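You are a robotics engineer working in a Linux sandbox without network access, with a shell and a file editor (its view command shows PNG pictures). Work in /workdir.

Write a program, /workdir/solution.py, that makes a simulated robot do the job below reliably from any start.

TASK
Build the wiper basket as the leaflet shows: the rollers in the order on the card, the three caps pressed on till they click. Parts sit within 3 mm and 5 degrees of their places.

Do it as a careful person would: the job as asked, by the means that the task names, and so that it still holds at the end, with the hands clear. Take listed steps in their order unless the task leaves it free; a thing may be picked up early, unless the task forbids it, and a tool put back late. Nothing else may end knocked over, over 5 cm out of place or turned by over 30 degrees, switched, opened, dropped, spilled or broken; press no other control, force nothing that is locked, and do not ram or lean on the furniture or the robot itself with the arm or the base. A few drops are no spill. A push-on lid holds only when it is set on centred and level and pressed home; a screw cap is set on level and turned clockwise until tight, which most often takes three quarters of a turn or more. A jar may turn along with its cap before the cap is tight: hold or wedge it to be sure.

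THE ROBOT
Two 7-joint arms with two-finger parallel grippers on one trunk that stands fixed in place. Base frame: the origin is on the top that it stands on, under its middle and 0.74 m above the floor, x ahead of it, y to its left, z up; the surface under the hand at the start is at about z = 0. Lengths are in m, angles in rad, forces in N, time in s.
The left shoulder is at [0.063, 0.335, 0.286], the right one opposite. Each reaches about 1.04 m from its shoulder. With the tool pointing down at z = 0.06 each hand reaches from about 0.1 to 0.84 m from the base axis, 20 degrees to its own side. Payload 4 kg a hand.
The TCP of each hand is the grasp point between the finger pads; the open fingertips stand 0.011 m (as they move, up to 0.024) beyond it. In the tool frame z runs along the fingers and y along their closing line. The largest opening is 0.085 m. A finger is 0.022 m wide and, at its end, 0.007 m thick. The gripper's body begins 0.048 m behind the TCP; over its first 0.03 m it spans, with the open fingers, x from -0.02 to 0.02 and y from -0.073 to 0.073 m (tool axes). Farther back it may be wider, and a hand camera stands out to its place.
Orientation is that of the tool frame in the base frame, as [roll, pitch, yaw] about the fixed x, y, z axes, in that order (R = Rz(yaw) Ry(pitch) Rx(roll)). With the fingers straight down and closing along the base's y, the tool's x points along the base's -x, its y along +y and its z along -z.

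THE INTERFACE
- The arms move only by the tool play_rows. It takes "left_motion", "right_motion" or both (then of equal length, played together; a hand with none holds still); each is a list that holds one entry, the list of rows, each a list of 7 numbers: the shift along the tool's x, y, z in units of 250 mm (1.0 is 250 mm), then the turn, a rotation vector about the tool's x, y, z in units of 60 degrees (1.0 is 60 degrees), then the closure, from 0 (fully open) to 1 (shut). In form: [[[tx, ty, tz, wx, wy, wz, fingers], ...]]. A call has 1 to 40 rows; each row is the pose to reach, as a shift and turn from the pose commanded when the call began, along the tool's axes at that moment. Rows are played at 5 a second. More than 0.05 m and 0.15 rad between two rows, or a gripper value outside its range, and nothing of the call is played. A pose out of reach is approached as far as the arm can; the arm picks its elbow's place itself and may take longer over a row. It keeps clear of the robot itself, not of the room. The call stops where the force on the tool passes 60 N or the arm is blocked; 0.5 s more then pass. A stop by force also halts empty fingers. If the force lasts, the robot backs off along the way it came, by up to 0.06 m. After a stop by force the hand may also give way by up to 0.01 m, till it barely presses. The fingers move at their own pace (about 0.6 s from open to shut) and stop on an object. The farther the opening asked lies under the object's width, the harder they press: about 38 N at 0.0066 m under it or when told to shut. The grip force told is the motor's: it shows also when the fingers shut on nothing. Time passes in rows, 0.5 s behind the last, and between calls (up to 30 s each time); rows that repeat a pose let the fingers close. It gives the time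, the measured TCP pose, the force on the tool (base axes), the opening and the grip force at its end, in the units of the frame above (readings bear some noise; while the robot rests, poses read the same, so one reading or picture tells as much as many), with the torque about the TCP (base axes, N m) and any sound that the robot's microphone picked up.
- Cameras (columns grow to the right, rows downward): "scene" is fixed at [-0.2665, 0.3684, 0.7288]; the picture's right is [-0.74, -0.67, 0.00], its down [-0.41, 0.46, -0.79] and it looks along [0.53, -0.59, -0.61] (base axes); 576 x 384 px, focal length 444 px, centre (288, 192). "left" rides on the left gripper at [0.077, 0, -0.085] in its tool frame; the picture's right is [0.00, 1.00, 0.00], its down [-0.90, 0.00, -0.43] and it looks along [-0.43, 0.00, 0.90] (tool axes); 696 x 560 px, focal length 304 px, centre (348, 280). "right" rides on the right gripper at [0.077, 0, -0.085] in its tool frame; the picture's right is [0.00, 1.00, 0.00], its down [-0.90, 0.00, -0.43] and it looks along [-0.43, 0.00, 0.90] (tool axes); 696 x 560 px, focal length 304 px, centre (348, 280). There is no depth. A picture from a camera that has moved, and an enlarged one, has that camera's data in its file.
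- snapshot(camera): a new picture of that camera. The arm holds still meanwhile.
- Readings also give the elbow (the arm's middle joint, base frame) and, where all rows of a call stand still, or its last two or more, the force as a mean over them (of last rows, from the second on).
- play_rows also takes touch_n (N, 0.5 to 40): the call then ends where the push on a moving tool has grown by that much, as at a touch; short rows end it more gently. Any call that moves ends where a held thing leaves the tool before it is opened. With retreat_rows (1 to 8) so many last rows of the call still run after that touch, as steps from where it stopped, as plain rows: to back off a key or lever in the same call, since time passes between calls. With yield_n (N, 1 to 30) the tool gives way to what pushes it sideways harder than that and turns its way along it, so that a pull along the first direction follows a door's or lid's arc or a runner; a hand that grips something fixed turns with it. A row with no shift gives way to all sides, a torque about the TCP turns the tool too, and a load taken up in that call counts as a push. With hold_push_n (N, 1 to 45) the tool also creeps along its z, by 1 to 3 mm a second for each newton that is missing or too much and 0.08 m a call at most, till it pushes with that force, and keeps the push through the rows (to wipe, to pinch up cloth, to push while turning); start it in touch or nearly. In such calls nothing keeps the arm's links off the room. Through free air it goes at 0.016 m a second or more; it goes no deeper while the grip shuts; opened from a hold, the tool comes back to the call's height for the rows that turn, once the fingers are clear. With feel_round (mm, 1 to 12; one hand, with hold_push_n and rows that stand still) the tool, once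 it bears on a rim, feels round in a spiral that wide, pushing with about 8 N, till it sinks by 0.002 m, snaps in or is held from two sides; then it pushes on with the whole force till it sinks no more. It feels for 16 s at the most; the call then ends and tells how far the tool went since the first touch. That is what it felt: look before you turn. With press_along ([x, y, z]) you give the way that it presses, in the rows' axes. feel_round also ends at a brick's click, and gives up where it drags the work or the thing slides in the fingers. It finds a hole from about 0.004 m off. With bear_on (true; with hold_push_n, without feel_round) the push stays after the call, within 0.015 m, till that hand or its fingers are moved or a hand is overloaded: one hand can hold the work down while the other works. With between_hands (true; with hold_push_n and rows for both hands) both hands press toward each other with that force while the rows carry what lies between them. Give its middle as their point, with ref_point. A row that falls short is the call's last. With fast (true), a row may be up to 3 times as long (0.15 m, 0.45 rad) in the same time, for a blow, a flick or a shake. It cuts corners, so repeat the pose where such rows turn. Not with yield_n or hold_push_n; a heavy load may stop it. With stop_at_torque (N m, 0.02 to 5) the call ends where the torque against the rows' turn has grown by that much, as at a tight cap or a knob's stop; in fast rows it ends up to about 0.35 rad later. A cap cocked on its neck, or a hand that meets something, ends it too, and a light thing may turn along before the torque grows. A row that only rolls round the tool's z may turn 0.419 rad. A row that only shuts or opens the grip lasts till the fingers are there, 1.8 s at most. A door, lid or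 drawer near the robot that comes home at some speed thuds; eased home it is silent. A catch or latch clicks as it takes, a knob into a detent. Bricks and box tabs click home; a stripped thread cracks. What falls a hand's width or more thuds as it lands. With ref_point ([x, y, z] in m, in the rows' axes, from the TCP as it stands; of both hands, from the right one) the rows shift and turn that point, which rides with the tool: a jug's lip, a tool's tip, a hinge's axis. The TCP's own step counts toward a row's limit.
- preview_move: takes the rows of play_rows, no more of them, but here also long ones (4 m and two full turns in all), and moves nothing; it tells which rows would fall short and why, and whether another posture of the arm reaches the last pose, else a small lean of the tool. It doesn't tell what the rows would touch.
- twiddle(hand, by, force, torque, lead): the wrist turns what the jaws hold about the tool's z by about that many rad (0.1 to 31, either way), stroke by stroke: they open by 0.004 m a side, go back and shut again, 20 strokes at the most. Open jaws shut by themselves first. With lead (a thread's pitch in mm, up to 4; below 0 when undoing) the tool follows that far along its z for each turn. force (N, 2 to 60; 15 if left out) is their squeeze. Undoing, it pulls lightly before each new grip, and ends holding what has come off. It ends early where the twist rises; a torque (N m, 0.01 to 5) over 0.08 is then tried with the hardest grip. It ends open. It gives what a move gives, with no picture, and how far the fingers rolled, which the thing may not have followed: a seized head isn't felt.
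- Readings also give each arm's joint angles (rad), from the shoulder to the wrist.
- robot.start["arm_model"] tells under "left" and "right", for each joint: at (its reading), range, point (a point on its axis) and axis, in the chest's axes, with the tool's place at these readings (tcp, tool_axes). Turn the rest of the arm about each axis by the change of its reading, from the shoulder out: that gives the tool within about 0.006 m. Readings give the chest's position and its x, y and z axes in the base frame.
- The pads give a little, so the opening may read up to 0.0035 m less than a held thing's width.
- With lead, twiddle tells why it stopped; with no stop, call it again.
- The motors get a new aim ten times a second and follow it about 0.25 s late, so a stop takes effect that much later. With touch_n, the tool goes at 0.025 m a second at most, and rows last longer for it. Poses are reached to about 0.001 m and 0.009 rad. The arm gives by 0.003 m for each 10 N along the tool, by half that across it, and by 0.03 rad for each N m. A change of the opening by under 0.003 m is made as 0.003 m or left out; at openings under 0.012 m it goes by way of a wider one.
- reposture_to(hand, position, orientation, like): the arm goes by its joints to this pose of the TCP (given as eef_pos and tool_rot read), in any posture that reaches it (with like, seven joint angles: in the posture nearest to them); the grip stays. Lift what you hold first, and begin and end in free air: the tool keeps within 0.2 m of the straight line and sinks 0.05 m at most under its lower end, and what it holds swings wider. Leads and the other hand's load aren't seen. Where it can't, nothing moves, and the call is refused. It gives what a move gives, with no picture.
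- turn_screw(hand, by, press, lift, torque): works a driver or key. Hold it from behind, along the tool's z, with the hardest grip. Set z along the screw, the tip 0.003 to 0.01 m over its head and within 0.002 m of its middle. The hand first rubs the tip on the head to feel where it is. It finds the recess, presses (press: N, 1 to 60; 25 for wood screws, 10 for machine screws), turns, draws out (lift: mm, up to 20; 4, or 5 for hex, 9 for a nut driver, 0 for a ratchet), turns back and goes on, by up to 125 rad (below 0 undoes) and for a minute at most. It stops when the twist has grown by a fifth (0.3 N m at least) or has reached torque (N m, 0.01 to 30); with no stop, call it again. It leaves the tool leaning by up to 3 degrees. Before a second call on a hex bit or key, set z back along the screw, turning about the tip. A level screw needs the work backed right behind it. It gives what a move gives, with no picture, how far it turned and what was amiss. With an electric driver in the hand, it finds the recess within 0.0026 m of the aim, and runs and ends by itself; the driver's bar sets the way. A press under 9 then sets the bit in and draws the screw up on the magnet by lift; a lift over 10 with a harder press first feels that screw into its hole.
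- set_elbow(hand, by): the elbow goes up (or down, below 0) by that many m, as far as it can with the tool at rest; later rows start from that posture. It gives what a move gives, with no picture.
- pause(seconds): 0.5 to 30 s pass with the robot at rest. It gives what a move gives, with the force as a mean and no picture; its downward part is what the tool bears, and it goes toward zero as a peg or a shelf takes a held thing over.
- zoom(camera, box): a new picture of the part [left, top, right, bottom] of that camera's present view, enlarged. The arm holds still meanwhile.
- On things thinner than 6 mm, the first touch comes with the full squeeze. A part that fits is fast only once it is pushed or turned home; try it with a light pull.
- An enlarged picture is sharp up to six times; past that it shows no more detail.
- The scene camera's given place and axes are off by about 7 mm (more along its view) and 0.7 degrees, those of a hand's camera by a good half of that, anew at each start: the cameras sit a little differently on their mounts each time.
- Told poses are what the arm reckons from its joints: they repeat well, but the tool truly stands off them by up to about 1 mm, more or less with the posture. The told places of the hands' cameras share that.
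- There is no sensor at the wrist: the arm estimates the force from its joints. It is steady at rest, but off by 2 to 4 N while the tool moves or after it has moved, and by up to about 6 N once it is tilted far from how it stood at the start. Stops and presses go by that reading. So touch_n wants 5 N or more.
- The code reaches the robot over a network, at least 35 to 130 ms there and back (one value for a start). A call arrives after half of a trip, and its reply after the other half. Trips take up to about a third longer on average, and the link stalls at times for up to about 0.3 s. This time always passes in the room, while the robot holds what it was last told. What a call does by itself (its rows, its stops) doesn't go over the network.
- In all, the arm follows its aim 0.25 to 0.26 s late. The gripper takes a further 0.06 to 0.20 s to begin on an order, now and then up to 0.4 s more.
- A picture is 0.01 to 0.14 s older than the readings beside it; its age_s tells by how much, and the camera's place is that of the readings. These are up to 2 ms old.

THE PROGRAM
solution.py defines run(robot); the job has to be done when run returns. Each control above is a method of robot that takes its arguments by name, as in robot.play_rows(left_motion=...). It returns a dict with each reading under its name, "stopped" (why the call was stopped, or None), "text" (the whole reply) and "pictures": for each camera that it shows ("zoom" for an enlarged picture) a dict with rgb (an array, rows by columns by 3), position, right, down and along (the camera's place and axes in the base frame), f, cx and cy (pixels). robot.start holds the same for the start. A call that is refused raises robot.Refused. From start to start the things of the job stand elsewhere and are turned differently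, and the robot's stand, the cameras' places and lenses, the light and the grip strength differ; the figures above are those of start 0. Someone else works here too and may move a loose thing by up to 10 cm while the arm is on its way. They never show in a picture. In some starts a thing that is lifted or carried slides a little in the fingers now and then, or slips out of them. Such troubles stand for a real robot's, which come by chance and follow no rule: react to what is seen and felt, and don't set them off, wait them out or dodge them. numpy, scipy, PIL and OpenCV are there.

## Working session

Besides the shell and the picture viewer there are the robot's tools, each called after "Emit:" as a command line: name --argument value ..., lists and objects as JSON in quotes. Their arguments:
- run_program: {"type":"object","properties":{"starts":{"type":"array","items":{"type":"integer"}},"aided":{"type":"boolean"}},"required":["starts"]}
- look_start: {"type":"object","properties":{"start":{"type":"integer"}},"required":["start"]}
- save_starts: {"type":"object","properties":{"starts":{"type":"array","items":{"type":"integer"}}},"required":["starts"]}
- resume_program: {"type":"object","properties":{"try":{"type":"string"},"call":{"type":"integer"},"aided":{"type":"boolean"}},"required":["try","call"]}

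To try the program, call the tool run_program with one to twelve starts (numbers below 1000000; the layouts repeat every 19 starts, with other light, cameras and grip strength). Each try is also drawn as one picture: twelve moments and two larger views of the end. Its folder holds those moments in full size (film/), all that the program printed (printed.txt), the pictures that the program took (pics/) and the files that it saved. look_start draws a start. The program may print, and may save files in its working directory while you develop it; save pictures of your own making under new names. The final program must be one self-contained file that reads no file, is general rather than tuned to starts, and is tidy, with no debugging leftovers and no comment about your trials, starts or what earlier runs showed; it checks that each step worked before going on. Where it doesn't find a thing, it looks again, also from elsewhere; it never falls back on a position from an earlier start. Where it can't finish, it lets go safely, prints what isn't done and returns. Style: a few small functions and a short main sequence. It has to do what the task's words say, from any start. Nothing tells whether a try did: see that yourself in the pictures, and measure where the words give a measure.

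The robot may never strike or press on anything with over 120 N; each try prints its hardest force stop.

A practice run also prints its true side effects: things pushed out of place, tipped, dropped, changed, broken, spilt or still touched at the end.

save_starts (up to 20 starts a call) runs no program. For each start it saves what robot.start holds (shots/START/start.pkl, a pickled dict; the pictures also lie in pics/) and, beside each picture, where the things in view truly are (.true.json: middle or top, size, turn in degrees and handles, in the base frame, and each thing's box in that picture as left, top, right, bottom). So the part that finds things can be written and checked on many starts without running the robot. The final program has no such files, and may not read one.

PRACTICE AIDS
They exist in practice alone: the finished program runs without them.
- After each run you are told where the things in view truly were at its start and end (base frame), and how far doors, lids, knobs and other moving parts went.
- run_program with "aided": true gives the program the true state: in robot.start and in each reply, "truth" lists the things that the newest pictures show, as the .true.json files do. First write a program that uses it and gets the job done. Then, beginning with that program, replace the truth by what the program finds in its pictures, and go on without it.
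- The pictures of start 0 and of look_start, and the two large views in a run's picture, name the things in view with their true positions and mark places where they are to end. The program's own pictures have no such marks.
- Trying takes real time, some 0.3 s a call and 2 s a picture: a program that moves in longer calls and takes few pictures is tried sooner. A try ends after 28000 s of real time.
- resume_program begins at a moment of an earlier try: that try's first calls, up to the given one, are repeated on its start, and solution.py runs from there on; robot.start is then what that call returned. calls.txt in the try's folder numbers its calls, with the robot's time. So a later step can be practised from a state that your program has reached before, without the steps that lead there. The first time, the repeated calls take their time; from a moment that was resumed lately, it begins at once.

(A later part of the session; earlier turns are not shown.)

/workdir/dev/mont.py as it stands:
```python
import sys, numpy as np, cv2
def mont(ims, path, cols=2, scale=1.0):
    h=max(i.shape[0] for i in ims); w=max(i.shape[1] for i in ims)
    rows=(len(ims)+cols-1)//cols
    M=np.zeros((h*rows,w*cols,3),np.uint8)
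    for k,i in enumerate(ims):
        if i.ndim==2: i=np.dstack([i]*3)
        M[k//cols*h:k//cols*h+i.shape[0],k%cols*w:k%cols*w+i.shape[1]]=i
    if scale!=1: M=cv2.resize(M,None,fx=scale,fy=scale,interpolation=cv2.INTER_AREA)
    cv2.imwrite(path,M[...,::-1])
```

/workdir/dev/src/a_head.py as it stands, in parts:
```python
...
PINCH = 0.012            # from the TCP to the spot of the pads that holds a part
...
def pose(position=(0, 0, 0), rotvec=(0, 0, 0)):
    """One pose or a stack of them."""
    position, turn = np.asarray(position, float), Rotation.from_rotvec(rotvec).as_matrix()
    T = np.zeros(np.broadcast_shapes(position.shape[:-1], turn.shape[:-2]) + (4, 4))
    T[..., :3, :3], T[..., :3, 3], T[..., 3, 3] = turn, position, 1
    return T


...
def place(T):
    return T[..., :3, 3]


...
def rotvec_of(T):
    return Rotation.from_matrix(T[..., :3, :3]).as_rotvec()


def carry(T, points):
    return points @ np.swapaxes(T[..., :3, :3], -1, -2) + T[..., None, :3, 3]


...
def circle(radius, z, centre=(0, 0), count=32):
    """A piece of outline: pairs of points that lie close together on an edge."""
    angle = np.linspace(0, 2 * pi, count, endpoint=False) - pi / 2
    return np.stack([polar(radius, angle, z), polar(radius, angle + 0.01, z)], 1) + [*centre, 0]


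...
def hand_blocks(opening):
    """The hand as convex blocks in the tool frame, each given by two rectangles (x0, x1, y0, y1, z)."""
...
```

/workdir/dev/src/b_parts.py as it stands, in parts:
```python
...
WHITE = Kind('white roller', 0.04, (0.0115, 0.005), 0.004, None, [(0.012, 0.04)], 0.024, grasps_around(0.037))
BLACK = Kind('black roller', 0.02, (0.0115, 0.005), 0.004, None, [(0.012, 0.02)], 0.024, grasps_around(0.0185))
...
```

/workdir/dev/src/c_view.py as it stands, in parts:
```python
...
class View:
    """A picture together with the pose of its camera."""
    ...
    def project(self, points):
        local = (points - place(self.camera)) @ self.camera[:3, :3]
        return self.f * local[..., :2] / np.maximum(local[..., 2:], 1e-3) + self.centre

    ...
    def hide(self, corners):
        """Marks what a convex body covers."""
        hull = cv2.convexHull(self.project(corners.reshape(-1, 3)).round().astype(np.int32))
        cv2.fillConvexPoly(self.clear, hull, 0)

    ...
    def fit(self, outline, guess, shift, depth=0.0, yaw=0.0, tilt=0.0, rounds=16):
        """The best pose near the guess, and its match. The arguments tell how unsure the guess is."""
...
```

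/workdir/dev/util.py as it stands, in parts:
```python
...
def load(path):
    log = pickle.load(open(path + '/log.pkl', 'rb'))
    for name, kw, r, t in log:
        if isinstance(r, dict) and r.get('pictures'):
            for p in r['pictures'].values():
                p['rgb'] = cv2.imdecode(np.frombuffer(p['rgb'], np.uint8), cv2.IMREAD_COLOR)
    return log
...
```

```bash
cd /workdir && grep -v '^left_\|^right_\|plan' runs/007_start0/printed.txt | cut -c1-230 | head -120
```

```text
[6] base [ 0.3082 -0.1201  0.0021] [-0.0014 -0.0001  0.0024] 0.5953
[9] base [ 0.3086 -0.1203  0.0024] [0.0008 0.0055 0.0029] 0.6427
[12] base [ 0.3091 -0.1209  0.0023] [0.001  0.0064 0.0011] 0.6185
[15] base [ 0.3084 -0.1208  0.0015] [-0.0013  0.0038  0.0032] 0.645
[19] base [ 0.31   -0.1206  0.0029] [ 0.     -0.0001  0.0015] 0.6199
[24] base [ 0.3101 -0.1207  0.0014] [0.001  0.0023 0.0026] 0.61
[24] calibration [-0.0006  0.0001  0.0023  0.0013 -0.0005  0.0012  0.0009  0.3094 -0.1201] [0.1722 0.3099 0.2921 0.1623 0.1237 0.2409]
[29] loose [('mid', 0.41, 0.065, 0.015, 0.82), ('whi', 0.281, 0.16, 0.004, 0.76), ('whi', 0.236, 0.189, 0.004, 0.75), ('whi', 0.254, 0.108, 0.004, 0.74), ('whi', 0.223, 0.062, 0.004, 0.71), ('whi', 0.176, 0.089, 0.004, 0.7), ('whi
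[32] loose [('whi', 0.236, 0.189, 0.004, 0.75), ('whi', 0.176, 0.089, 0.004, 0.7), ('mid', 0.409, 0.065, 0.012, 0.87), ('spi', 0.406, -0.212, 0.002, 0.69), ('whi', 0.223, 0.061, 0.004, 0.7), ('whi', 0.203, 0.142, 0.004, 0.55), ('w
[36] loose [('whi', 0.236, 0.189, 0.004, 0.75), ('whi', 0.176, 0.089, 0.004, 0.7), ('mid', 0.409, 0.065, 0.012, 0.87), ('whi', 0.223, 0.061, 0.004, 0.7), ('whi', 0.203, 0.142, 0.004, 0.55), ('whi', 0.254, 0.108, 0.004, 0.58), ('wh
[36] card [ 0.4643 -0.3682 -0.0041] 0.0404 0.7454
[40] card [ 0.4629 -0.3688 -0.0008] 0.0366 0.7312
[40] cells [ 66. 245. 242.  76. 239.  72. 240.  79. 241.  74.  70. 237.]
[40] [['b', 'w', 'w', 'b'], ['w', 'b', 'w', 'b'], ['w', 'b', 'b', 'w']] [array([ 0.287, -0.081,  0.   ]), array([ 0.354, -0.12 ,  0.   ]), array([ 0.287, -0.159,  0.   ])]
[43] confirm black roller [ 0.2306 -0.2871  0.004 ] 0.0 0.6773
[46] confirm black roller [ 0.2311 -0.2873  0.004 ] 0.0 0.6358
[50] gripped 0.0235 [ 0.6  0.2 -0.2] [ 0.0005 -0.0001 -0.0001]
[55] aim 0.7621 [ 0.5518 -0.0263  1.6046] [ 0.8403  1.725  -0.0083] tips 0.5734 [ 0.6676 -0.4031] 0.5343 [ 0.4199 -0.2225] 0.0235
[57] lowered [ 1.606  -0.0458 13.4756] 0.0161 [-2.   0.3  1.7]
[61] seated 0.4986 [1.436  0.2536 0.    ]
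[64] confirm white roller [ 0.3701 -0.2567  0.004 ] 0.0 0.1058
[64] TROUBLE the white roller is not where it was
[68] confirm white roller [0.2229 0.062  0.004 ] 0.0 0.5857
[71] confirm white roller [0.2225 0.0622 0.004 ] 0.0 0.7121
[76] gripped 0.0239 [-1.1 -1.   1.8] [ 0.0001 -0.0002 -0.0002]
[81] aim 0.7008 [ 0.5997  0.0966 -0.7419] [-0.1241  0.0942 -0.0007] tips 0.5238 [ 0.5669 -0.3574] 0.5072 [0.0505 0.0654] 0.0239
[86] lowered [ 0.3395 -0.0146 -0.6258] 0 [ 0.5 -0.1  6.3]
[90] seated 0.5568 [-0.0066 -0.7482  0.    ]
[93] confirm white roller [0.2538 0.1082 0.004 ] 0.0 0.733
[96] confirm white roller [0.254  0.1086 0.004 ] 0.0 0.666
[102] gripped 0.0229 [-0.5 -1.1  0.7] [0.0005 0.0007 0.0005]
  [105] refused reposture_to it found no way there; nothing moved
[111] aim 0.6979 [ 0.3959 -0.7134  1.6095] [-0.1555 -1.5439 -0.0024] tips 0.5529 [-0.1475 -0.5773] 0.4893 [-0.4045  0.2099] 0.0229
  [116] play_rows 191.6  stopped in row 6 (right hand): the force on the tool changed by as much as was asked; the commanded pose now lies on the row's line, as far along as the tool got
[116] lowered [-0.4169  0.0653  2.416 ] 0 [ 0.8 -0.4  2.2]
[120] seated 0.6288 [-0.5867 -0.0143  0.    ]
[125] confirm white roller [0.1761 0.0909 0.004 ] 0.0 0.6121
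[128] confirm white roller [0.176  0.0911 0.004 ] 0.0 0.7256
[131] gripped 0.0239 [-1.2 -0.9  0.6] [ 0.0005 -0.     -0.0004]
[136] aim 0.6522 [ 0.341  -0.3328  1.4292] [-0.2953  0.8068  0.0045] tips 0.5843 [ 0.5446 -0.1922] 0.4905 [ 0.2662 -0.0166] 0.0239
  [141] play_rows 231.8  stopped in row 5 (right hand): the force on the tool changed by as much as was asked; the commanded pose now lies on the row's line, as far along as the tool got
[141] lowered [ 0.9759 -0.6075  1.605 ] 0 [ 0.7 -1.1  1.4]
[145] seated 0.5788 [0.5572 0.5692 0.    ]
  [146] refused reposture_to it found no way there; nothing moved
[154] confirm black roller [ 0.1759 -0.2859  0.004 ] 0.0 0.6706
[157] confirm black roller [ 0.1772 -0.2856  0.004 ] 0.0 0.698
[163] gripped 0.0229 [ 0.1 -0.9 -0.2] [ 0.0001  0.     -0.0003]
  [166] refused reposture_to it found no way there; nothing moved
[173] aim 0.6494 [ 0.7751 -0.8474  1.6876] [ 1.3786  0.2889 -0.008 ] tips 0.5048 [ 0.6329 -0.1743] 0.4598 [ 0.3896 -0.2477] 0.0229
  [178] play_rows 285.1  stopped in row 1 (right hand): the force on the tool changed by as much as was asked; the commanded pose now lies on the row's line, as far along as the tool got
[178] lowered [  1.1941   0.1301 103.8986] 0 [-0.2 -0.9  0.8]
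[182] seated 0.4786 [-1.0385  0.5948  0.    ]
[185] confirm black roller [ 0.234  -0.3449  0.004 ] 0.0 0.6205
[188] confirm black roller [ 0.2337 -0.3452  0.004 ] 0.0 0.5693
[194] gripped 0.0231 [ 1.4 -1.4  0. ] [ 0.     -0.     -0.0001]
[199] aim 0.642 [-0.1976 -1.2832  1.9392] [ 0.1893  0.2423 -0.0018] tips 0.5443 [-0.2171  0.7112] 0.4789 [0.0704 0.5385] 0.0229
  [201] play_rows 316.9  stopped in row 5 (right hand): the force on the tool changed by as much as was asked; the commanded pose now lies on the row's line, as far along as the tool got
[201] lowered [-0.5447 -0.1228  1.8955] 0 [ 0.2 -0.1  0.9]
[205] seated 0.6147 [-0.3201 -0.3112  0.    ]
[209] confirm middle ring [0.4094 0.0655 0.0138] 2.0942 0.8342
[212] confirm middle ring [0.4091 0.0654 0.0137] 2.097 0.8296
[218] gripped 0.0208 [-0.1 -0.5  1. ] [-0.0001 -0.0009 -0.0004]
  [219] play_rows 341.3  stopped in row 4 (right hand): the held thing left the tool; the commanded pose is now the measured one
[219] TROUBLE the middle ring is not in the hand
[224] loose [('bla', 0.173, -0.342, 0.004, 0.66), ('bla', 0.176, -0.401, 0.004, 0.64), ('cap', 0.401, -0.5, 0.0, 0.73), ('cap', 0.279, -0.492, 0.0, 0.72), ('bla', 0.231, -0.401, 0.004, 0.67), ('mid', 0.41, 0.068, 0.014, 0.86), ('s
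[227] confirm middle ring [0.4104 0.0673 0.0142] 0.0483 0.8254
[230] confirm middle ring [0.4099 0.0676 0.014 ] 0.0531 0.8391
[236] gripped 0.0208 [ 1.1 -0.8  2.1] [-0.0005  0.0001 -0.0008]
[242] aim 0.6113 [-0.8674 -0.7069  0.1734] [-0.3013 -0.0738  0.3745] tips 0.3277 [-0.2278  0.4207] 0.374 [ 0.1327 -0.1098] 0.0208
  [245] play_rows 381.0  stopped in row 4 (right hand): the force on the tool changed by as much as was asked; the commanded pose now lies on the row's line, as far along as the tool got
[245] lowered [0.2885 0.8743 2.1104] 0 [0.5 0.2 1.3]
[249] seated 0.6405 [-0.1517  0.401   0.    ]
[254] confirm white roller [0.2814 0.16   0.004 ] 0.0 0.7229
[257] confirm white roller [0.282  0.1603 0.004 ] 0.0 0.6201
[257] TROUBLE the white roller is not where it was
[265] confirm white roller [0.2038 0.1441 0.004 ] 0.0 0.5962
[268] confirm white roller [0.203  0.1431 0.004 ] 0.0 0.6782
[274] gripped 0.0229 [-1.2 -2.1  0.2] [ 0.0004 -0.0003  0.0002]
[279] aim 0.6193 [-0.0918  1.0919  1.9801] [ 0.1047  1.0263 -0.0072] tips 0.597 [0.9571 0.098 ] 0.4119 [0.7425 0.1765] 0.0229
  [284] play_rows 445.9  stopped in row 4 (right hand): the force on the tool changed by as much as was asked; the commanded pose now lies on the row's line, as far along as the tool got
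[284] lowered [1.1513 0.5085 1.887 ] 0 [-1.2 -0.1  0.7]
[288] seated 0.5615 [0.8079 0.4331 0.    ]
[291] confirm white roller [0.235  0.1895 0.004 ] 0.0 0.6721
[294] confirm white roller [0.2344 0.1894 0.004 ] 0.0 0.6561
[300] gripped 0.0239 [-2.  -1.7  2.2] [ 0.      0.0003 -0.0003]
[305] aim 0.6671 [ 1.1218 -0.8856 -1.2983] [-0.411  -0.2447  0.001 ] tips 0.5168 [ 0.4246 -0.4548] 0.3785 [ 0.2652 -0.2086] 0.0239
[310] lowered [ 0.3954 -0.5918 -1.3922] 0 [-1.1  0.1  6.6]
[314] seated 0.6391 [ 0.3893 -0.3995  0.    ]
  [317] reposture_to 495.8  stopped (right hand): the force on the tool passed its limit at 68 N (the readings are from after the stop); the commanded pose is now the measured one
  [318] reposture_to 497.1  stopped (right hand): the force on the tool passed its limit at 64 N (the readings are from after the stop); the commanded pose is now the measured one
  [319] reposture_to 498.6  stopped (right hand): the force on the tool passed its limit at 60 N (the readings are from after the stop); the commanded pose is now the measured one
[319] TROUBLE the right arm finds no way
[323] TROUBLE the right arm finds no way
[327] TROUBLE the right arm finds no way
[331] TROUBLE the right arm finds no way
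[335] TROUBLE the right arm finds no way
[339] TROUBLE the right arm finds no way
[343] TROUBLE the right arm finds no way
[347] TROUBLE the right arm finds no way
[351] TROUBLE the right arm finds no way
[357] loose [('bla', 0.173, -0.342, 0.004, 0.66), ('bla', 0.176, -0.401, 0.004, 0.64), ('cap', 0.401, -0.5, 0.0, 0.73), ('cap', 0.279, -0.492, 0.0, 0.72), ('bla', 0.231, -0.401, 0.004, 0.67), ('spi', 0.407, -0.213, 0.001, 0.73), (
[361] confirm white roller [0.2814 0.1601 0.004 ] 0.0 0.7306
[364] confirm white roller [0.2819 0.16   0.004 ] 0.0 0.6256
[364] TROUBLE the white roller is not where it was
[369] loose [('bla', 0.173, -0.342, 0.004, 0.66), ('bla', 0.176, -0.401, 0.004, 0.64), ('cap', 0.401, -0.5, 0.0, 0.73), ('cap', 0.279, -0.492, 0.0, 0.72), ('bla', 0.231, -0.401, 0.004, 0.67), ('spi', 0.406, -0.212, 0.0, 0.79), ('w
[372] confirm white roller [0.2816 0.1604 0.004 ] 0.0 0.7375
[375] confirm white roller [0.2817 0.1605 0.004 ] 0.0 0.6907
[375] TROUBLE the white roller is not where it was
[380] loose [('bla', 0.173, -0.342, 0.004, 0.66), ('bla', 0.176, -0.401, 0.004, 0.64), ('cap', 0.401, -0.5, 0.0, 0.73), ('cap', 0.279, -0.492, 0.0, 0.72), ('bla', 0.231, -0.401, 0.004, 0.67), ('spi', 0.406, -0.212, -0.0, 0.8), ('w
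[383] confirm white roller [0.2816 0.1603 0.004 ] 0.0 0.7247
[386] confirm white roller [0.2819 0.1598 0.004 ] 0.0 0.616
[386] TROUBLE the white roller is not where it was
[391] confirm spider [ 0.4057 -0.2122  0.0003] -2.5994 0.7885
[394] confirm spider [ 0.4056 -0.2124  0.0007] -2.599 0.845
[400] gripped 0.0235 [ 2.  -0.8  0. ] [ 0.0004  0.0002 -0.0001]
[405] aim 0.8196 [ 0.0894  0.1573 -0.0565] [ 0.1068 -0.0856 -0.0519] tips 0.5585 [-0.8785 -0.2222] 0.3252 [-0.4902 -0.1504] 0.0235
[407] lowered [-0.2495 -0.1335 -3.0382] 0 [1.2 0.5 0.6]
[411] seated 0.2533 [-1.0747 -0.6957  0.    ]
[416] confirm cap [ 0.1853 -0.2104  0.    ] 0.0 0.737
[419] confirm cap [ 0.1854 -0.2112  0.    ] 0.0 0.7091
```

View /workdir/runs/007_start0/film.png

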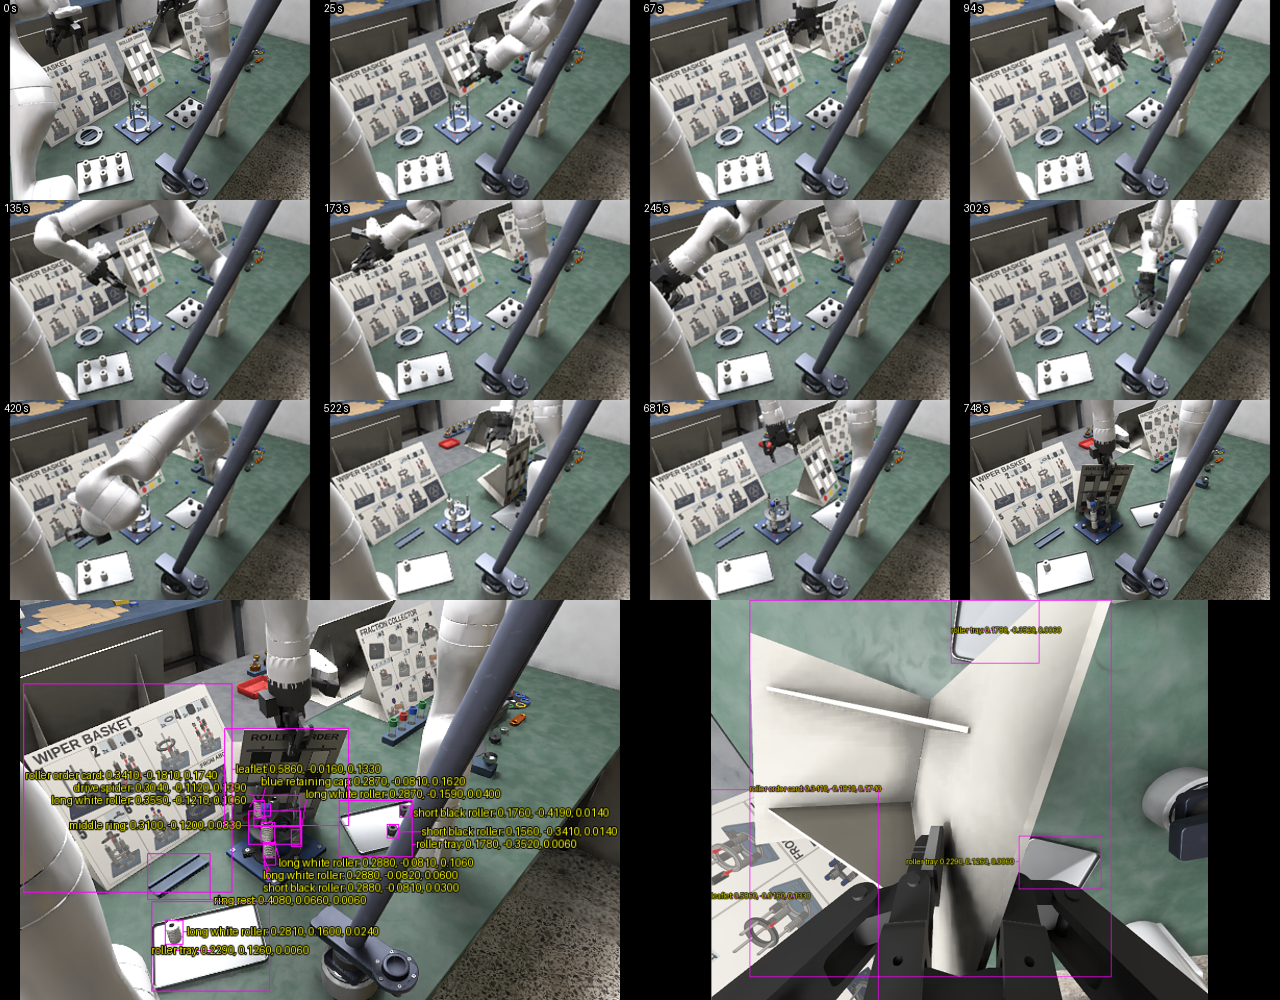

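```bash
cd /workdir/dev && cat > tt.py <<'E'
import sys
from util import *
log=pickle.load(open(sys.argv[1]+'/log.pkl','rb'))
last=0; acc={}
for i,(n,k,r,t) in enumerate(log):
    dt=0
    if isinstance(r,dict) and 't' in r: dt=r['t']-last; last=r['t']
    a=acc.setdefault((i//60*60,n),[0,0,0]); a[0]+=1; a[1]+=dt; a[2]+=t
for b in sorted({k[0] for k in acc}):
    print(b,' '.join('%s n%d sim%.0f real%.0f |'%(k[1][:7],*v) for k,v in acc.items() if k[0]==b))
E
python3 tt.py ../runs/007_start0; grep plan ../runs/007_start0/printed.txt | sed -n 8,36p | cut -c1-100;  grep -v '^left_\|^right_\|plan' ../runs/007_start0/printed.txt | cut -c1-150 | sed -n 121,140p
```

```text
0 start n1 sim0 real0 | repostu n22 sim85 real162 | preview n12 sim0 real5 | snapsho n13 sim0 real13 | play_ro n12 sim24 real62 |
60 play_ro n37 sim64 real164 | snapsho n9 sim0 real10 | repostu n9 sim23 real63 | preview n5 sim0 real2 |
120 snapsho n8 sim0 real9 | repostu n17 sim41 real105 | preview n4 sim0 real1 | play_ro n31 sim49 real128 |
180 play_ro n37 sim58 real141 | snapsho n10 sim0 real12 | repostu n8 sim27 real63 | preview n5 sim0 real1 |
240 preview n5 sim0 real2 | play_ro n36 sim58 real164 | snapsho n10 sim0 real12 | repostu n9 sim33 real66 |
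300 play_ro n20 sim28 real82 | repostu n35 sim58 real112 | preview n2 sim0 real1 | snapsho n3 sim0 real4 |
360 preview n8 sim0 real2 | snapsho n14 sim0 real16 | play_ro n29 sim49 real108 | repostu n9 sim32 real67 |
420 play_ro n39 sim53 real160 | repostu n16 sim33 real165 | preview n3 sim0 real1 | snapsho n2 sim0 real2 |
480 play_ro n12 sim18 real58 | repostu n6 sim15 real54 | preview n3 sim0 real1 | snapsho n4 sim0 real5 |
[29] plan 0.2037 1 [ 0.9816 -0.1182 -0.0015  1.8587  0.2209  1.3331 -1.2896]
[32] plan 0.4507 0 [-0.4934 -0.3191 -0.0021  2.001   0.007   1.233  -0.0337]
[36] plan 0.5529 0 [ 0.4295  0.0213 -0.0011  2.0441  0.8149  0.9763 -1.6562]
[40] plan 15.053 14 [ 0.642   0.4537  0.3861  1.7069  0.0195  1.6865 -2.8556]
[51] plan 2.5086 3 [ 1.1794  0.6192  0.2859  1.3986  0.1067  1.7853 -2.7329]
[61] plan 0.601 16 [ 0.6585  0.5124  0.1591  1.579   0.2676  1.6657 -2.6483]
[65] plan 5.5547 22 [ 1.601   0.5446  0.      1.5182  0.5798  1.5069 -2.2914]
[77] plan 1.6409 19 [ 0.9772  0.6346  0.1947  1.3593  0.2203  1.7682 -2.6484]
[90] plan 7.0901 23 [ 1.5807  0.5371 -0.      1.5315  0.6866  1.355  -2.0932]
[103] plan 2.8853 9 [-0.0266  0.2092 -0.0023  2.052   2.5409 -1.3368 -0.7334]
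[120] plan 3.8625 22 [ 1.7067  0.6117  0.0309  1.3957  0.5285  1.5884 -2.3162]
[132] plan 0.8067 20 [ 1.2142  0.5698  0.1747  1.4744  0.2416  1.7126 -2.6463]
[145] plan 14.1876 18 [ 0.86    0.3113 -0.0805  1.9086 -2.7302 -1.5269  0.479 ]
[164] plan 1.5927 14 [ 0.0757  0.3517 -0.0004  1.8441 -0.6335  1.3493  2.2936]
[182] plan 16.7178 8 [-0.6371  0.3637 -0.1387  1.8314 -0.2966  1.5645  2.6832]
[195] plan 1.0139 1 [ 0.0633  0.3045 -0.0003  1.9204 -0.5068  1.4484  2.5013]
[205] plan 7.5518 4 [ 0.9114  0.4869  0.      1.3683 -0.0001  1.2865  0.6595]
[221] plan 0.1753 7 [ 0.7239 -0.0795  0.0002  1.8257 -0.2106  1.2988  1.156 ]
[224] plan 6.253 0 [ 0.9104  0.4897  0.      1.3636 -0.0001  1.2884  0.7081]
[237] plan 1.8755 2 [ 0.7361  0.1915 -0.0004  1.8036 -0.0039  1.1419 -1.2542]
[249] plan 4.4398 11 [ 0.7702  0.8083 -0.0763  1.0228 -0.5554  1.6575  2.0974]
[259] plan 4.3073 23 [ 1.6755  0.6189  0.0001  1.3828  0.6482  1.4599 -2.1187]
[275] plan 0.3041 21 [ 1.2912  0.4425 -0.      1.699   0.4895  1.5325 -2.4871]
[288] plan 3.0312 0 [ 1.6281  0.599  -0.0002  1.4194  0.7374  1.2679 -1.9101]
[301] plan 0.6311 17 [ 0.9708  0.6371  0.189   1.3548  0.2174  1.7738 -2.6434]
[314] plan 17.3766 7 [-0.6058  0.3079  0.0784  1.9104  2.7342 -1.5299 -0.4757]
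[320] plan 16.4279 7 [-0.6058  0.3079  0.0784  1.9104  2.7342 -1.5299 -0.4757]
[324] plan 16.4309 7 [-0.6058  0.3079  0.0784  1.9104  2.7342 -1.5299 -0.4757]
[328] plan 16.4309 7 [-0.6058  0.3079  0.0784  1.9104  2.7342 -1.5299 -0.4757]
[423] gripped 0.0181 [-0.3  0.  -0.2] [ 0.      0.0003 -0.0003]
[428] aim 0.6866 [ 0.6664  0.4769 -2.2939] [-0.  0.  0.] tips 0.5233 [1.053  0.0486] 0.3416 [0.271  0.0486] 0.0181
  [433] play_rows 647.7  stopped in row 2 (right hand): the force on the tool changed by as much as was asked; the commanded pose now lies on the row'
[433] lowered [1.2274 0.2465 0.0255] 0 [0.2 0.1 1.2]
[437] seated 0.7353 [ 0.5109 -0.3046  0.    ]
  [446] play_rows 668.8  stopped in row 2 (right hand): the force on the tool changed by as much as was asked; the commanded pose now lies on the row'
[446] touch [0.8098 0.4111 1.6   ] [-1.   0.5  0.3]
[447] press 15 [1.2098 0.7111 1.2   ] [-2.7 -1.9 17.1] None t: 669.8
  [448] play_rows 670.7 snap None
[448] press 25 [0.9098 0.6111 0.2   ] [-4.2 -3.1 22.5] snap t: 670.7
[449] press 35 [0.9098 0.7111 0.1   ] [-7.1 -6.2 34.3] None t: 671.7
[450] press 45 [ 0.9098  0.6111 -0.    ] [-7.6 -7.  45.3] None t: 672.6
  [452] play_rows 674.7  stopped in row 2 (right hand): the force on the tool changed by as much as was asked; the commanded pose now lies on the row'
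[452] touch [1.2098 0.4111 0.4   ] [-0.3  1.1  0.6]
[459] TROUBLE the right arm finds no way
[463] TROUBLE the right arm finds no way
[467] TROUBLE the right arm finds no way
  [470] reposture_to 705.7  stopped (right hand): the held thing left the tool; the commanded pose is now the measured one
[477] touch [-0.1254  0.1212 -2.8   ] [-0.1  1.1  0.4]
[478] press 15 [ -3.4254   0.9212 -10.9   ] [-6.9  0.4 11.9] None t: 714.6
```

```bash
cd /workdir/dev && cat >> tv.py <<'E'

def state(log,i,s):
    r=next(e[2] for e in log[i::-1] if isinstance(e[2],dict) and s+'_eef_pos' in e[2])
    return pose(r[s+'_eef_pos'],Rotation.from_euler('xyz',r[s+'_tool_rot']).as_rotvec()), r
def view_at(log,i,corr=np.eye(4)):
    n,k,r,t=log[i]; s=k['camera']; v=View(list(r['pictures'].values())[0],corr); v.tool,v.r=state(log,i,s)
    for b in hand_blocks(v.r[s+'_opening'])[:5]: v.hide(carry(v.tool,b))
    return v
def crop(v,point,half,size=300):
    c=v.project(np.array(point)); return cv2.resize(cv2.getRectSubPix(v.rgb,(2*half,2*half),tuple(map(float,c))),(size,size),interpolation=cv2.INTER_CUBIC).clip(0,255).astype(np.uint8)
E
cat > t2.py <<'E'
from tv import *
log=load('../runs/007_start0')
X=pose([-0.0006,0.0001,0.0023],[0.0013,-0.0005,0.0012])
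ims=[]
for i in (55,81,111,173,199,428,257,375):
    v=view_at(log,i,X); im=v.rgb.copy(); im[v.clear<.5]*=[1,.8,.8]; v.rgb=im
    ims.append(crop(v,place(v.tool@pose([0.006,0,PINCH])),60,400))
for i in (242,405,61,182):
    v=view_at(log,i,X); ims.append(cv2.resize(v.rgb[80:520,128:568],(400,400)).astype(np.uint8))
mont(ims,'../v/m.png',4)
print(np.array(log[0][2]['arm_model']['right']['range']).T)
for i in range(81,87):
    T,r=state(log,i,'right'); print(i,log[i][0],r['t'],place(T),r['right_tool_rot'], np.round(np.array(log[i][1].get('right_motion',[[[0]*7]])[0][-1][:6])*[250,250,250,60,60,60],2))
for i in range(173,179):
    T,r=state(log,i,'right'); print(i,log[i][0],r['t'],r['right_eef_pos'],r['right_tool_rot'], np.round(np.array(log[i][1].get('right_motion',[[[0]*7]])[0][-1][:6])*[250,250,250,60,60,60],2))
E
python3 t2.py
```

```text
[[-3.054 -2.199 -3.054  0.035 -3.054 -2.042 -3.054]
 [ 3.054  2.199  3.054  2.531  3.054  2.042  3.054]]
81 snapshot 134.7 [ 0.363 -0.088  0.222] [-3.135, -0.691, -1.836] [0 0 0 0 0 0]
82 play_rows 136.8 [ 0.357 -0.113  0.215] [-3.129, -0.7, -1.85] [14.82 -0.72 21.82  0.05  0.31  0.45]
83 play_rows 137.8 [ 0.356 -0.112  0.215] [-3.129, -0.7, -1.841] [-0.6   0.8   0.35  0.22 -0.21 -0.16]
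84 play_rows 138.8 [ 0.357 -0.113  0.215] [-3.122, -0.693, -1.854] [ 0.08 -0.47  0.29 -0.11 -0.21  0.24]
85 play_rows 139.7 [ 0.356 -0.112  0.215] [-3.129, -0.7, -1.841] [-0.51  0.47 -0.22 -0.03  0.18 -0.34]
86 play_rows 146.5 [ 0.357 -0.112  0.067] [-3.133, -0.698, -1.845] [-96.74   0.97 115.23  -0.11  -0.21   0.24]
173 snapshot 279.0 [0.371, -0.1488, 0.2045] [-3.131, -0.696, 2.091] [0 0 0 0 0 0]
174 play_rows 281.0 [0.3609, -0.1274, 0.1939] [-3.133, -0.721, 2.093] [10.95  1.62 23.35 -0.02  1.49 -0.01]
175 play_rows 281.9 [0.3601, -0.128, 0.1929] [-3.133, -0.721, 2.093] [-0.35 -0.5   0.11  0.02  0.06  0.09]
176 play_rows 282.9 [0.3603, -0.1283, 0.1938] [-3.133, -0.721, 2.093] [ 0.4   0.49 -0.57  0.02  0.06  0.09]
177 play_rows 283.9 [0.361, -0.1274, 0.1937] [-3.133, -0.721, 2.093] [0.07 0.47 0.34 0.02 0.06 0.09]
178 play_rows 285.1 [0.3611, -0.1275, 0.19] [-3.133, -0.721, 2.094] [-73.13   0.13  82.99   0.02   0.06   0.09]
```

View /workdir/v/m.png

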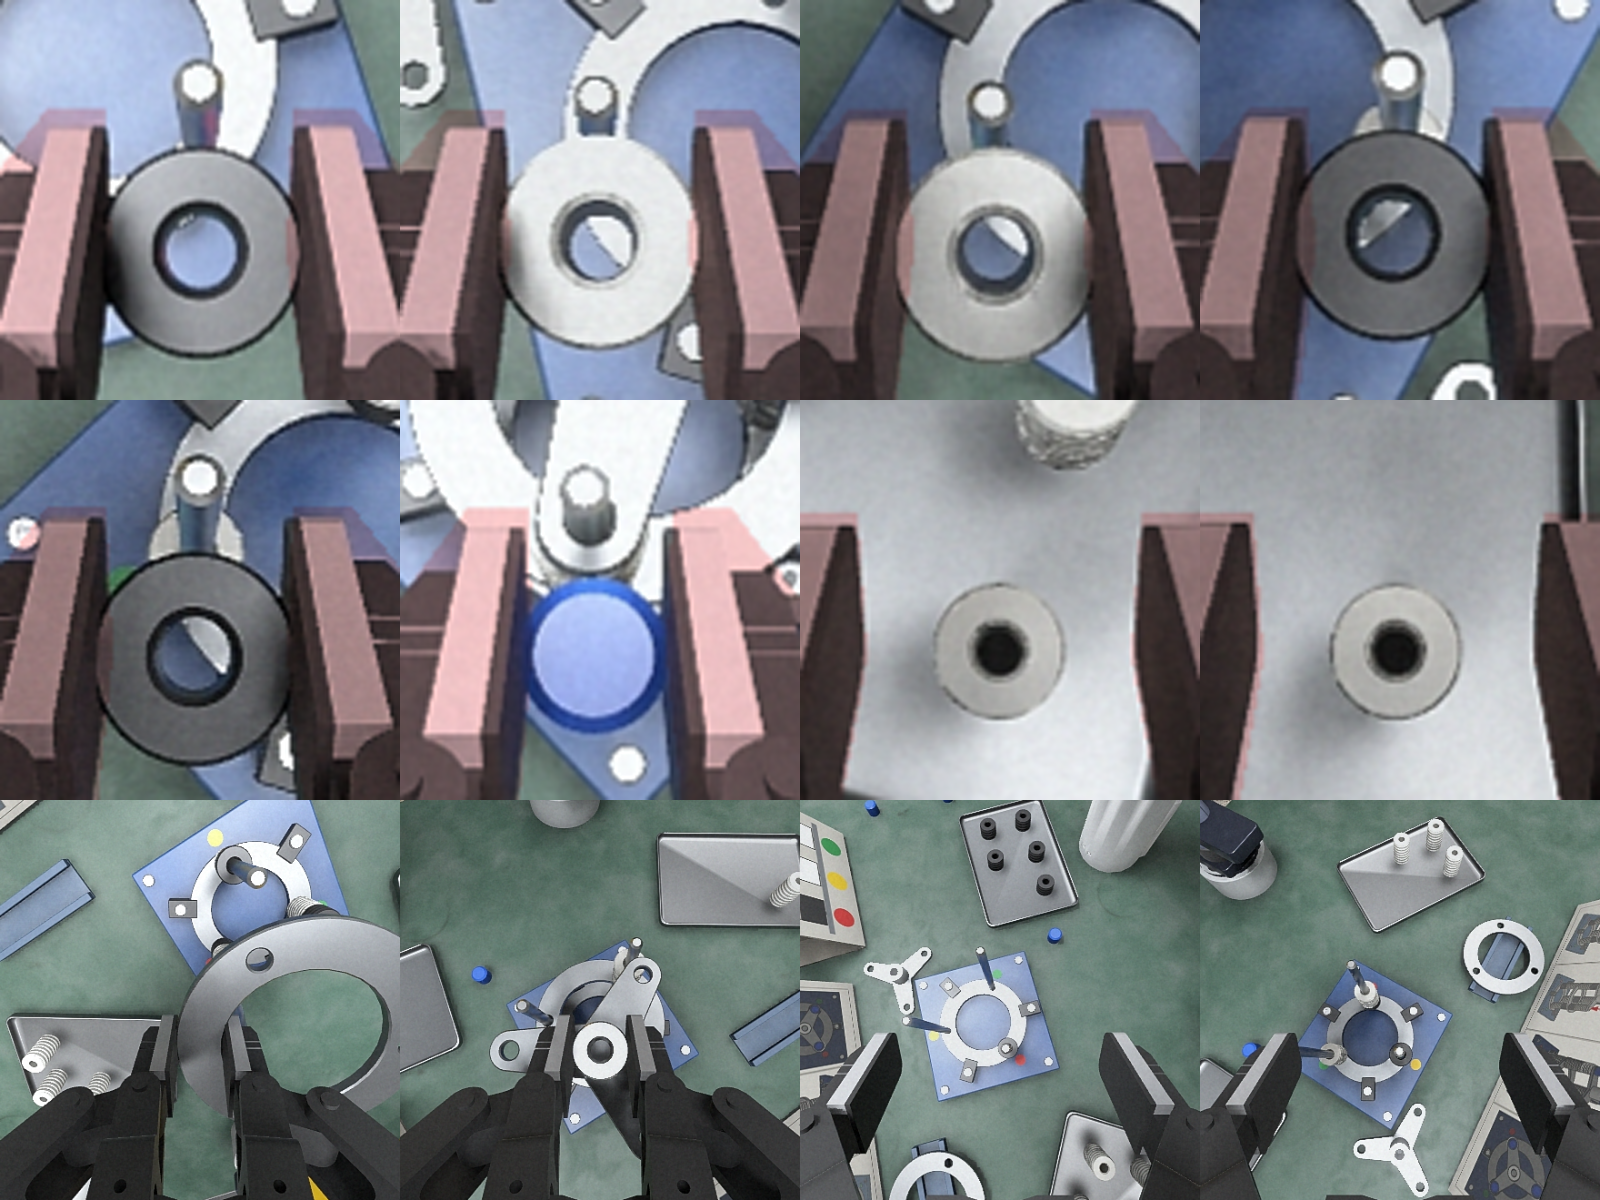

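```bash
cd /workdir/dev && cat > t2.py <<'E'
from tv import *
log=pickle.load(open('../runs/007_start0/log.pkl','rb'))
np.set_printoptions(precision=2)
cmd=None; n=0
for i,(name,k,r,t) in enumerate(log[:215]):
    if not isinstance(r,dict): continue
    if name=='reposture_to' and k['hand']=='right':
        cmd=pose(k['position'],Rotation.from_euler('xyz',k['orientation']).as_rotvec()); d=np.zeros(3)
    elif name=='play_rows':
        row=np.array(k['right_motion'][0][-1]); new=cmd@pose(row[:3]*.25,row[3:6]*pi/3); d=place(new)-place(cmd); cmd=new
        if r['stopped']: cmd=state(log,i,'right')[0]
    else: continue
    T,_=state(log,i,'right')
    if 64<i<118 or 164<i<179: print(i,name[:6],'move',1000*d,'err',1000*(place(T)-place(cmd)),np.degrees(rotvec_of(T@inv(cmd))), np.array(r['right_joint angles']) if i in (68,69,71,72,73,74,75,77,78,87,88) else '')
E
python3 t2.py
```

```text
65 play_r move [ 0.  0. -0.] err [0.12 0.55 0.2 ] [0.02 0.02 0.  ] 
66 repost move [0. 0. 0.] err [-0.55 -0.11 -0.  ] [-0.   -0.32 -0.06] 
69 play_r move [-0.  0. -0.] err [0.15 0.09 0.1 ] [-0.1  -0.2  -0.18] [ 1.6   0.55  0.01  1.52  0.58  1.51 -2.29]
70 play_r move [  -0.75    0.86 -139.9 ] err [-0.4  -0.37 -0.3 ] [-0.03 -0.03  0.  ] 
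72 play_r move [  0.6    0.45 -34.61] err [-0.3  -0.12 -0.59] [0.04 0.14 0.19] [ 1.62  0.81  0.04  1.68  0.62  1.13 -2.52]
73 play_r move [-0.09 -0.27  0.29] err [-0.11  0.04  0.32] [-0.24 -0.03 -0.14] [ 1.62  0.82  0.04  1.67  0.62  1.15 -2.52]
74 play_r move [-0.18 -0.16 -0.91] err [-0.03  0.    0.13] [-0.17  0.14  0.05] [ 1.62  0.81  0.04  1.68  0.62  1.13 -2.52]
75 play_r move [  0.     0.14 -34.81] err [ 0.07 -0.03  0.13] [-0.07  0.36  0.35] [ 1.63  0.88  0.05  1.69  0.63  1.07 -2.57]
76 play_r move [0. 0. 0.] err [-0.03  0.07  0.33] [ 0.29  0.01 -0.27] 
77 play_r move [ -0.05   1.07 209.6 ] err [ 0.02 -0.1  -0.06] [-0.11  0.11 -0.09] [ 1.61  0.55  0.01  1.51  0.57  1.51 -2.29]
78 repost move [0. 0. 0.] err [ 0.3  -0.29  0.2 ] [-0.06 -0.21 -0.27] [ 0.99  0.64  0.22  1.36  0.21  1.77 -2.64]
80 play_r move [  6.19  24.43 -37.3 ] err [-0.19  0.47 -0.7 ] [ 0.26 -0.12  0.05] 
82 play_r move [ -5.84 -24.69  -7.24] err [ 0.55  0.06 -0.17] [ 0.08  0.   -0.22] 
83 play_r move [-0.71  0.44 -0.66] err [ 0.16  0.43 -0.  ] [-0.11  0.13  0.03] 
84 play_r move [ 0.4  -0.36 -0.16] err [ 0.46 -0.21  0.16] [ 0.01 -0.16 -0.21] 
85 play_r move [-0.31  0.64 -0.16] err [0.07 0.15 0.12] [-0.18 -0.04  0.04] 
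86 play_r move [   0.3     0.11 -150.46] err [0.17 0.04 2.48] [-0.21  0.22 -0.08] 
87 play_r move [ 0. -0.  0.] err [0.17 0.04 2.38] [-0.17  0.12 -0.01] [ 0.98  0.92  0.2   1.53  0.16  1.33 -2.74]
88 play_r move [ -0.41  -0.59 193.6 ] err [-0.52 -0.67  0.38] [ 0.02 -0.02  0.06] [ 1.01  0.64  0.25  1.37  0.2   1.75 -2.63]
89 play_r move [ 0. -0.  0.] err [-0.42 -0.67  0.08] [ 0.02 -0.02  0.06] 
91 repost move [0. 0. 0.] err [-0.17 -0.05 -0.3 ] [-0.21  0.18  0.18] 
94 play_r move [-0.  0.  0.] err [-0.57 -0.05 -0.4 ] [-0.11  0.21  0.2 ] 
95 play_r move [   1.19    0.75 -139.4 ] err [ 0.24 -0.7  -0.5 ] [-0.19  0.01  0.17] 
97 play_r move [ -1.13   0.95 -34.9 ] err [-0.13  0.05 -0.29] [-0.19 -0.1   0.18] 
98 play_r move [ 0.36 -0.87 -0.21] err [ 0.3   0.41 -0.08] [-0.15 -0.23  0.22] 
99 play_r move [-0.44 -0.36 -0.21] err [-0.56 -0.02 -0.07] [ 0.15 -0.06  0.02] 
100 play_r move [ 0.87  0.43 -0.01] err [-0.42  0.04 -0.27] [ 0.45  0.1  -0.19] 
101 play_r move [ -0.07  -0.34 -34.81] err [ 0.05 -0.42 -0.46] [-0.    0.23  0.04] 
102 play_r move [ 0.  0. -0.] err [ 0.05 -0.52 -0.36] [-0.    0.23  0.04] 
103 play_r move [ -0.83  -0.01 209.9 ] err [-0.42  0.09  0.04] [0.08 0.21 0.11] 
104 repost move [0. 0. 0.] err [-0.06  0.23 -0.33] [-0.2   0.06 -0.29] 
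106 repost move [0. 0. 0.] err [-0.41  0.25 -0.48] [-0.1   0.01 -0.18] 
107 repost move [0. 0. 0.] err [-0.16 -0.14 -0.2 ] [ 0.12 -0.01 -0.2 ] 
108 repost move [0. 0. 0.] err [ 0.37 -0.54  0.1 ] [-0.    0.   -0.18] 
110 play_r move [ 12.45 -20.93 -37.5 ] err [-0.29 -0.41 -0.3 ] [ 0.04 -0.08 -0.31] 
112 play_r move [-13.43  20.83 -10.02] err [ 0.54 -0.34 -0.18] [ 0.03 -0.18  0.06] 
113 play_r move [-0.7   0.01 -0.12] err [ 0.04 -0.55 -0.36] [-0.04 -0.21 -0.02] 
114 play_r move [0.5  0.21 0.17] err [0.34 0.03 0.47] [-0.1  -0.24 -0.09] 
115 play_r move [-0.3  -0.59 -0.82] err [-0.15 -0.18 -0.01] [-0.17 -0.27 -0.17] 
116 play_r move [  -0.2     0.64 -150.02] err [0. 0. 0.] [ 0. -0. -0.] 
117 play_r move [ 0. -0.  0.] err [0. 0. 0.] [ 0. -0. -0.] 
165 repost move [0. 0. 0.] err [-0.18 -0.32  0.2 ] [ 0.02 -0.12  0.04] 
167 repost move [0. 0. 0.] err [-0.45 -0.15 -0.95] [-0.19 -0.06  0.12] 
168 repost move [0. 0. 0.] err [ 0.08 -0.09 -0.18] [ 0.19  0.1  -0.12] 
169 repost move [0. 0. 0.] err [-0.27 -0.54  0.5 ] [-0.02 -0.22  0.16] 
170 repost move [0. 0. 0.] err [-0.11 -0.08  0.1 ] [ 0.19  0.01 -0.14] 
172 play_r move [ 12.68 -21.72 -55.52] err [-0.09 -0.25  0.02] [-0.06  0.22 -0.11] 
174 play_r move [-10.43  20.97 -10.93] err [0.24 0.18 0.35] [-0.08  0.12 -0.06] 
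175 play_r move [-0.33 -0.42 -0.31] err [-0.22  0.   -0.34] [-0.09  0.03  0.  ] 
176 play_r move [0.47 0.18 0.69] err [-0.49 -0.48 -0.13] [-0.11 -0.06  0.06] 
177 play_r move [ 0.27  0.48 -0.21] err [-0.06 -0.05 -0.02] [-0.12 -0.16  0.12] 
178 play_r move [  -0.74   -0.19 -110.61] err [0. 0. 0.] [-0. -0.  0.] 
```

```bash
cd /workdir/dev && cat > t2.py <<'E'
from tv import *
log=load('../runs/007_start0')
X=pose([-0.0006,0.0001,0.0023],[0.0013,-0.0005,0.0012])
np.set_printoptions(precision=2)
def variants(h):
    return {'old':np.concatenate([circle(.0115,h),circle(.005,h),circle(.00455,.001)]),
     'top':np.concatenate([circle(.01115,h,count=48),circle(.00555,h),circle(.00455,.001)]),
     'all':np.concatenate([circle(.01115,h,count=48),circle(.012,h-.001),circle(.00555,h),circle(.00455,h-.001),circle(.00455,.001,count=48)])}
for name in ('old','top','all'):
    print(name)
    for i,k in ((55,BLACK),(173,BLACK),(199,BLACK),(81,WHITE),(111,WHITE),(136,WHITE),(279,WHITE),(305,WHITE)):
        v=view_at(log,i,X); nominal=v.tool@inv(k.grasps[0])
        T,m=v.fit(variants(k.height)[name],nominal,.001,.002,0,.02,rounds=25); c=inv(nominal)@T
        T2,m2=v.fit(variants(k.height)[name],nominal,.001,.002,0,0,rounds=25); c2=inv(nominal)@T2
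        print('  ',i,k.name[0],'%.2f'%m,1000*place(c),np.degrees(rotvec_of(c))[:2],'| %.2f'%m2,1000*place(c2))
E
python3 t2.py
```

```text
old
   55 b 0.75 [-0.61  0.03  1.86] [-0.17  0.41] | 0.75 [-0.53  0.08  1.7 ]
   173 b 0.65 [1.   0.66 2.82] [-2.15  0.56] | 0.61 [1.39 0.85 1.31]
   199 b 0.67 [-1.12  0.72  2.53] [-1.59 -2.43] | 0.63 [-1.12  0.79  1.56]
   81 w 0.68 [ 0.52 -0.26 -0.84] [-0.85 -0.07] | 0.67 [ 0.51 -0.1  -0.01]
   111 w 0.69 [-0.2   0.33 -0.6 ] [ 0.11 -1.21] | 0.62 [-0.75  0.33  1.13]
   136 w 0.66 [ 0.02 -0.39  0.09] [-0.58  0.93] | 0.66 [ 0.58 -0.04 -1.25]
   279 w 0.63 [-1.42  0.67  1.63] [-0.27  1.66] | 0.60 [-0.66  0.62 -3.08]
   305 w 0.67 [ 1.21 -0.56 -0.51] [-0.56 -0.01] | 0.66 [ 1.21 -0.38 -0.44]
top
   55 b 0.79 [-0.68  0.01  0.83] [ 0.06 -0.93] | 0.78 [-0.88 -0.03  0.45]
   173 b 0.71 [1.   0.68 0.97] [-0.29 -0.3 ] | 0.70 [0.92 0.74 0.91]
   199 b 0.71 [-1.11  0.63  1.03] [-0.09 -1.59] | 0.67 [-1.59  0.61  1.02]
   81 w 0.66 [ 0.49 -0.23  2.11] [-0.61 -0.36] | 0.64 [0.16 0.01 2.97]
   111 w 0.70 [-0.23  0.37  1.92] [-0.29 -1.65] | 0.57 [-1.33  0.52  1.79]
   136 w 0.60 [-0.06 -0.42  2.06] [-0.56  0.39] | 0.58 [ 0.29 -0.05  1.76]
   279 w 0.58 [-1.4   0.66  1.86] [0.03 0.83] | 0.57 [-0.86  0.61  1.67]
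   305 w 0.65 [ 0.98 -0.62  2.98] [-0.38 -0.02] | 0.64 [ 0.96 -0.43  3.17]
all
   55 b 0.77 [-0.67 -0.04  0.39] [-0.07 -0.77] | 0.77 [-0.89 -0.03  0.44]
   173 b 0.67 [0.98 0.67 0.99] [-0.35 -0.18] | 0.67 [0.92 0.75 1.  ]
   199 b 0.68 [-1.13  0.64  1.32] [-0.21 -1.55] | 0.64 [-1.59  0.66  1.4 ]
   81 w 0.64 [ 0.47 -0.28  1.78] [-0.54 -0.55] | 0.62 [0.1  0.02 2.11]
   111 w 0.67 [-0.18  0.36  0.85] [-0.34 -1.85] | 0.55 [-1.07  0.35  1.17]
   136 w 0.60 [ 0.02 -0.4   0.4 ] [-0.67  0.45] | 0.59 [ 0.39 -0.03 -0.51]
   279 w 0.59 [-1.3   0.59  1.09] [-0.13  0.87] | 0.58 [-0.83  0.68  1.12]
   305 w 0.64 [ 1.11 -0.54  1.54] [-0.23 -0.36] | 0.63 [ 0.85 -0.42  1.62]
```

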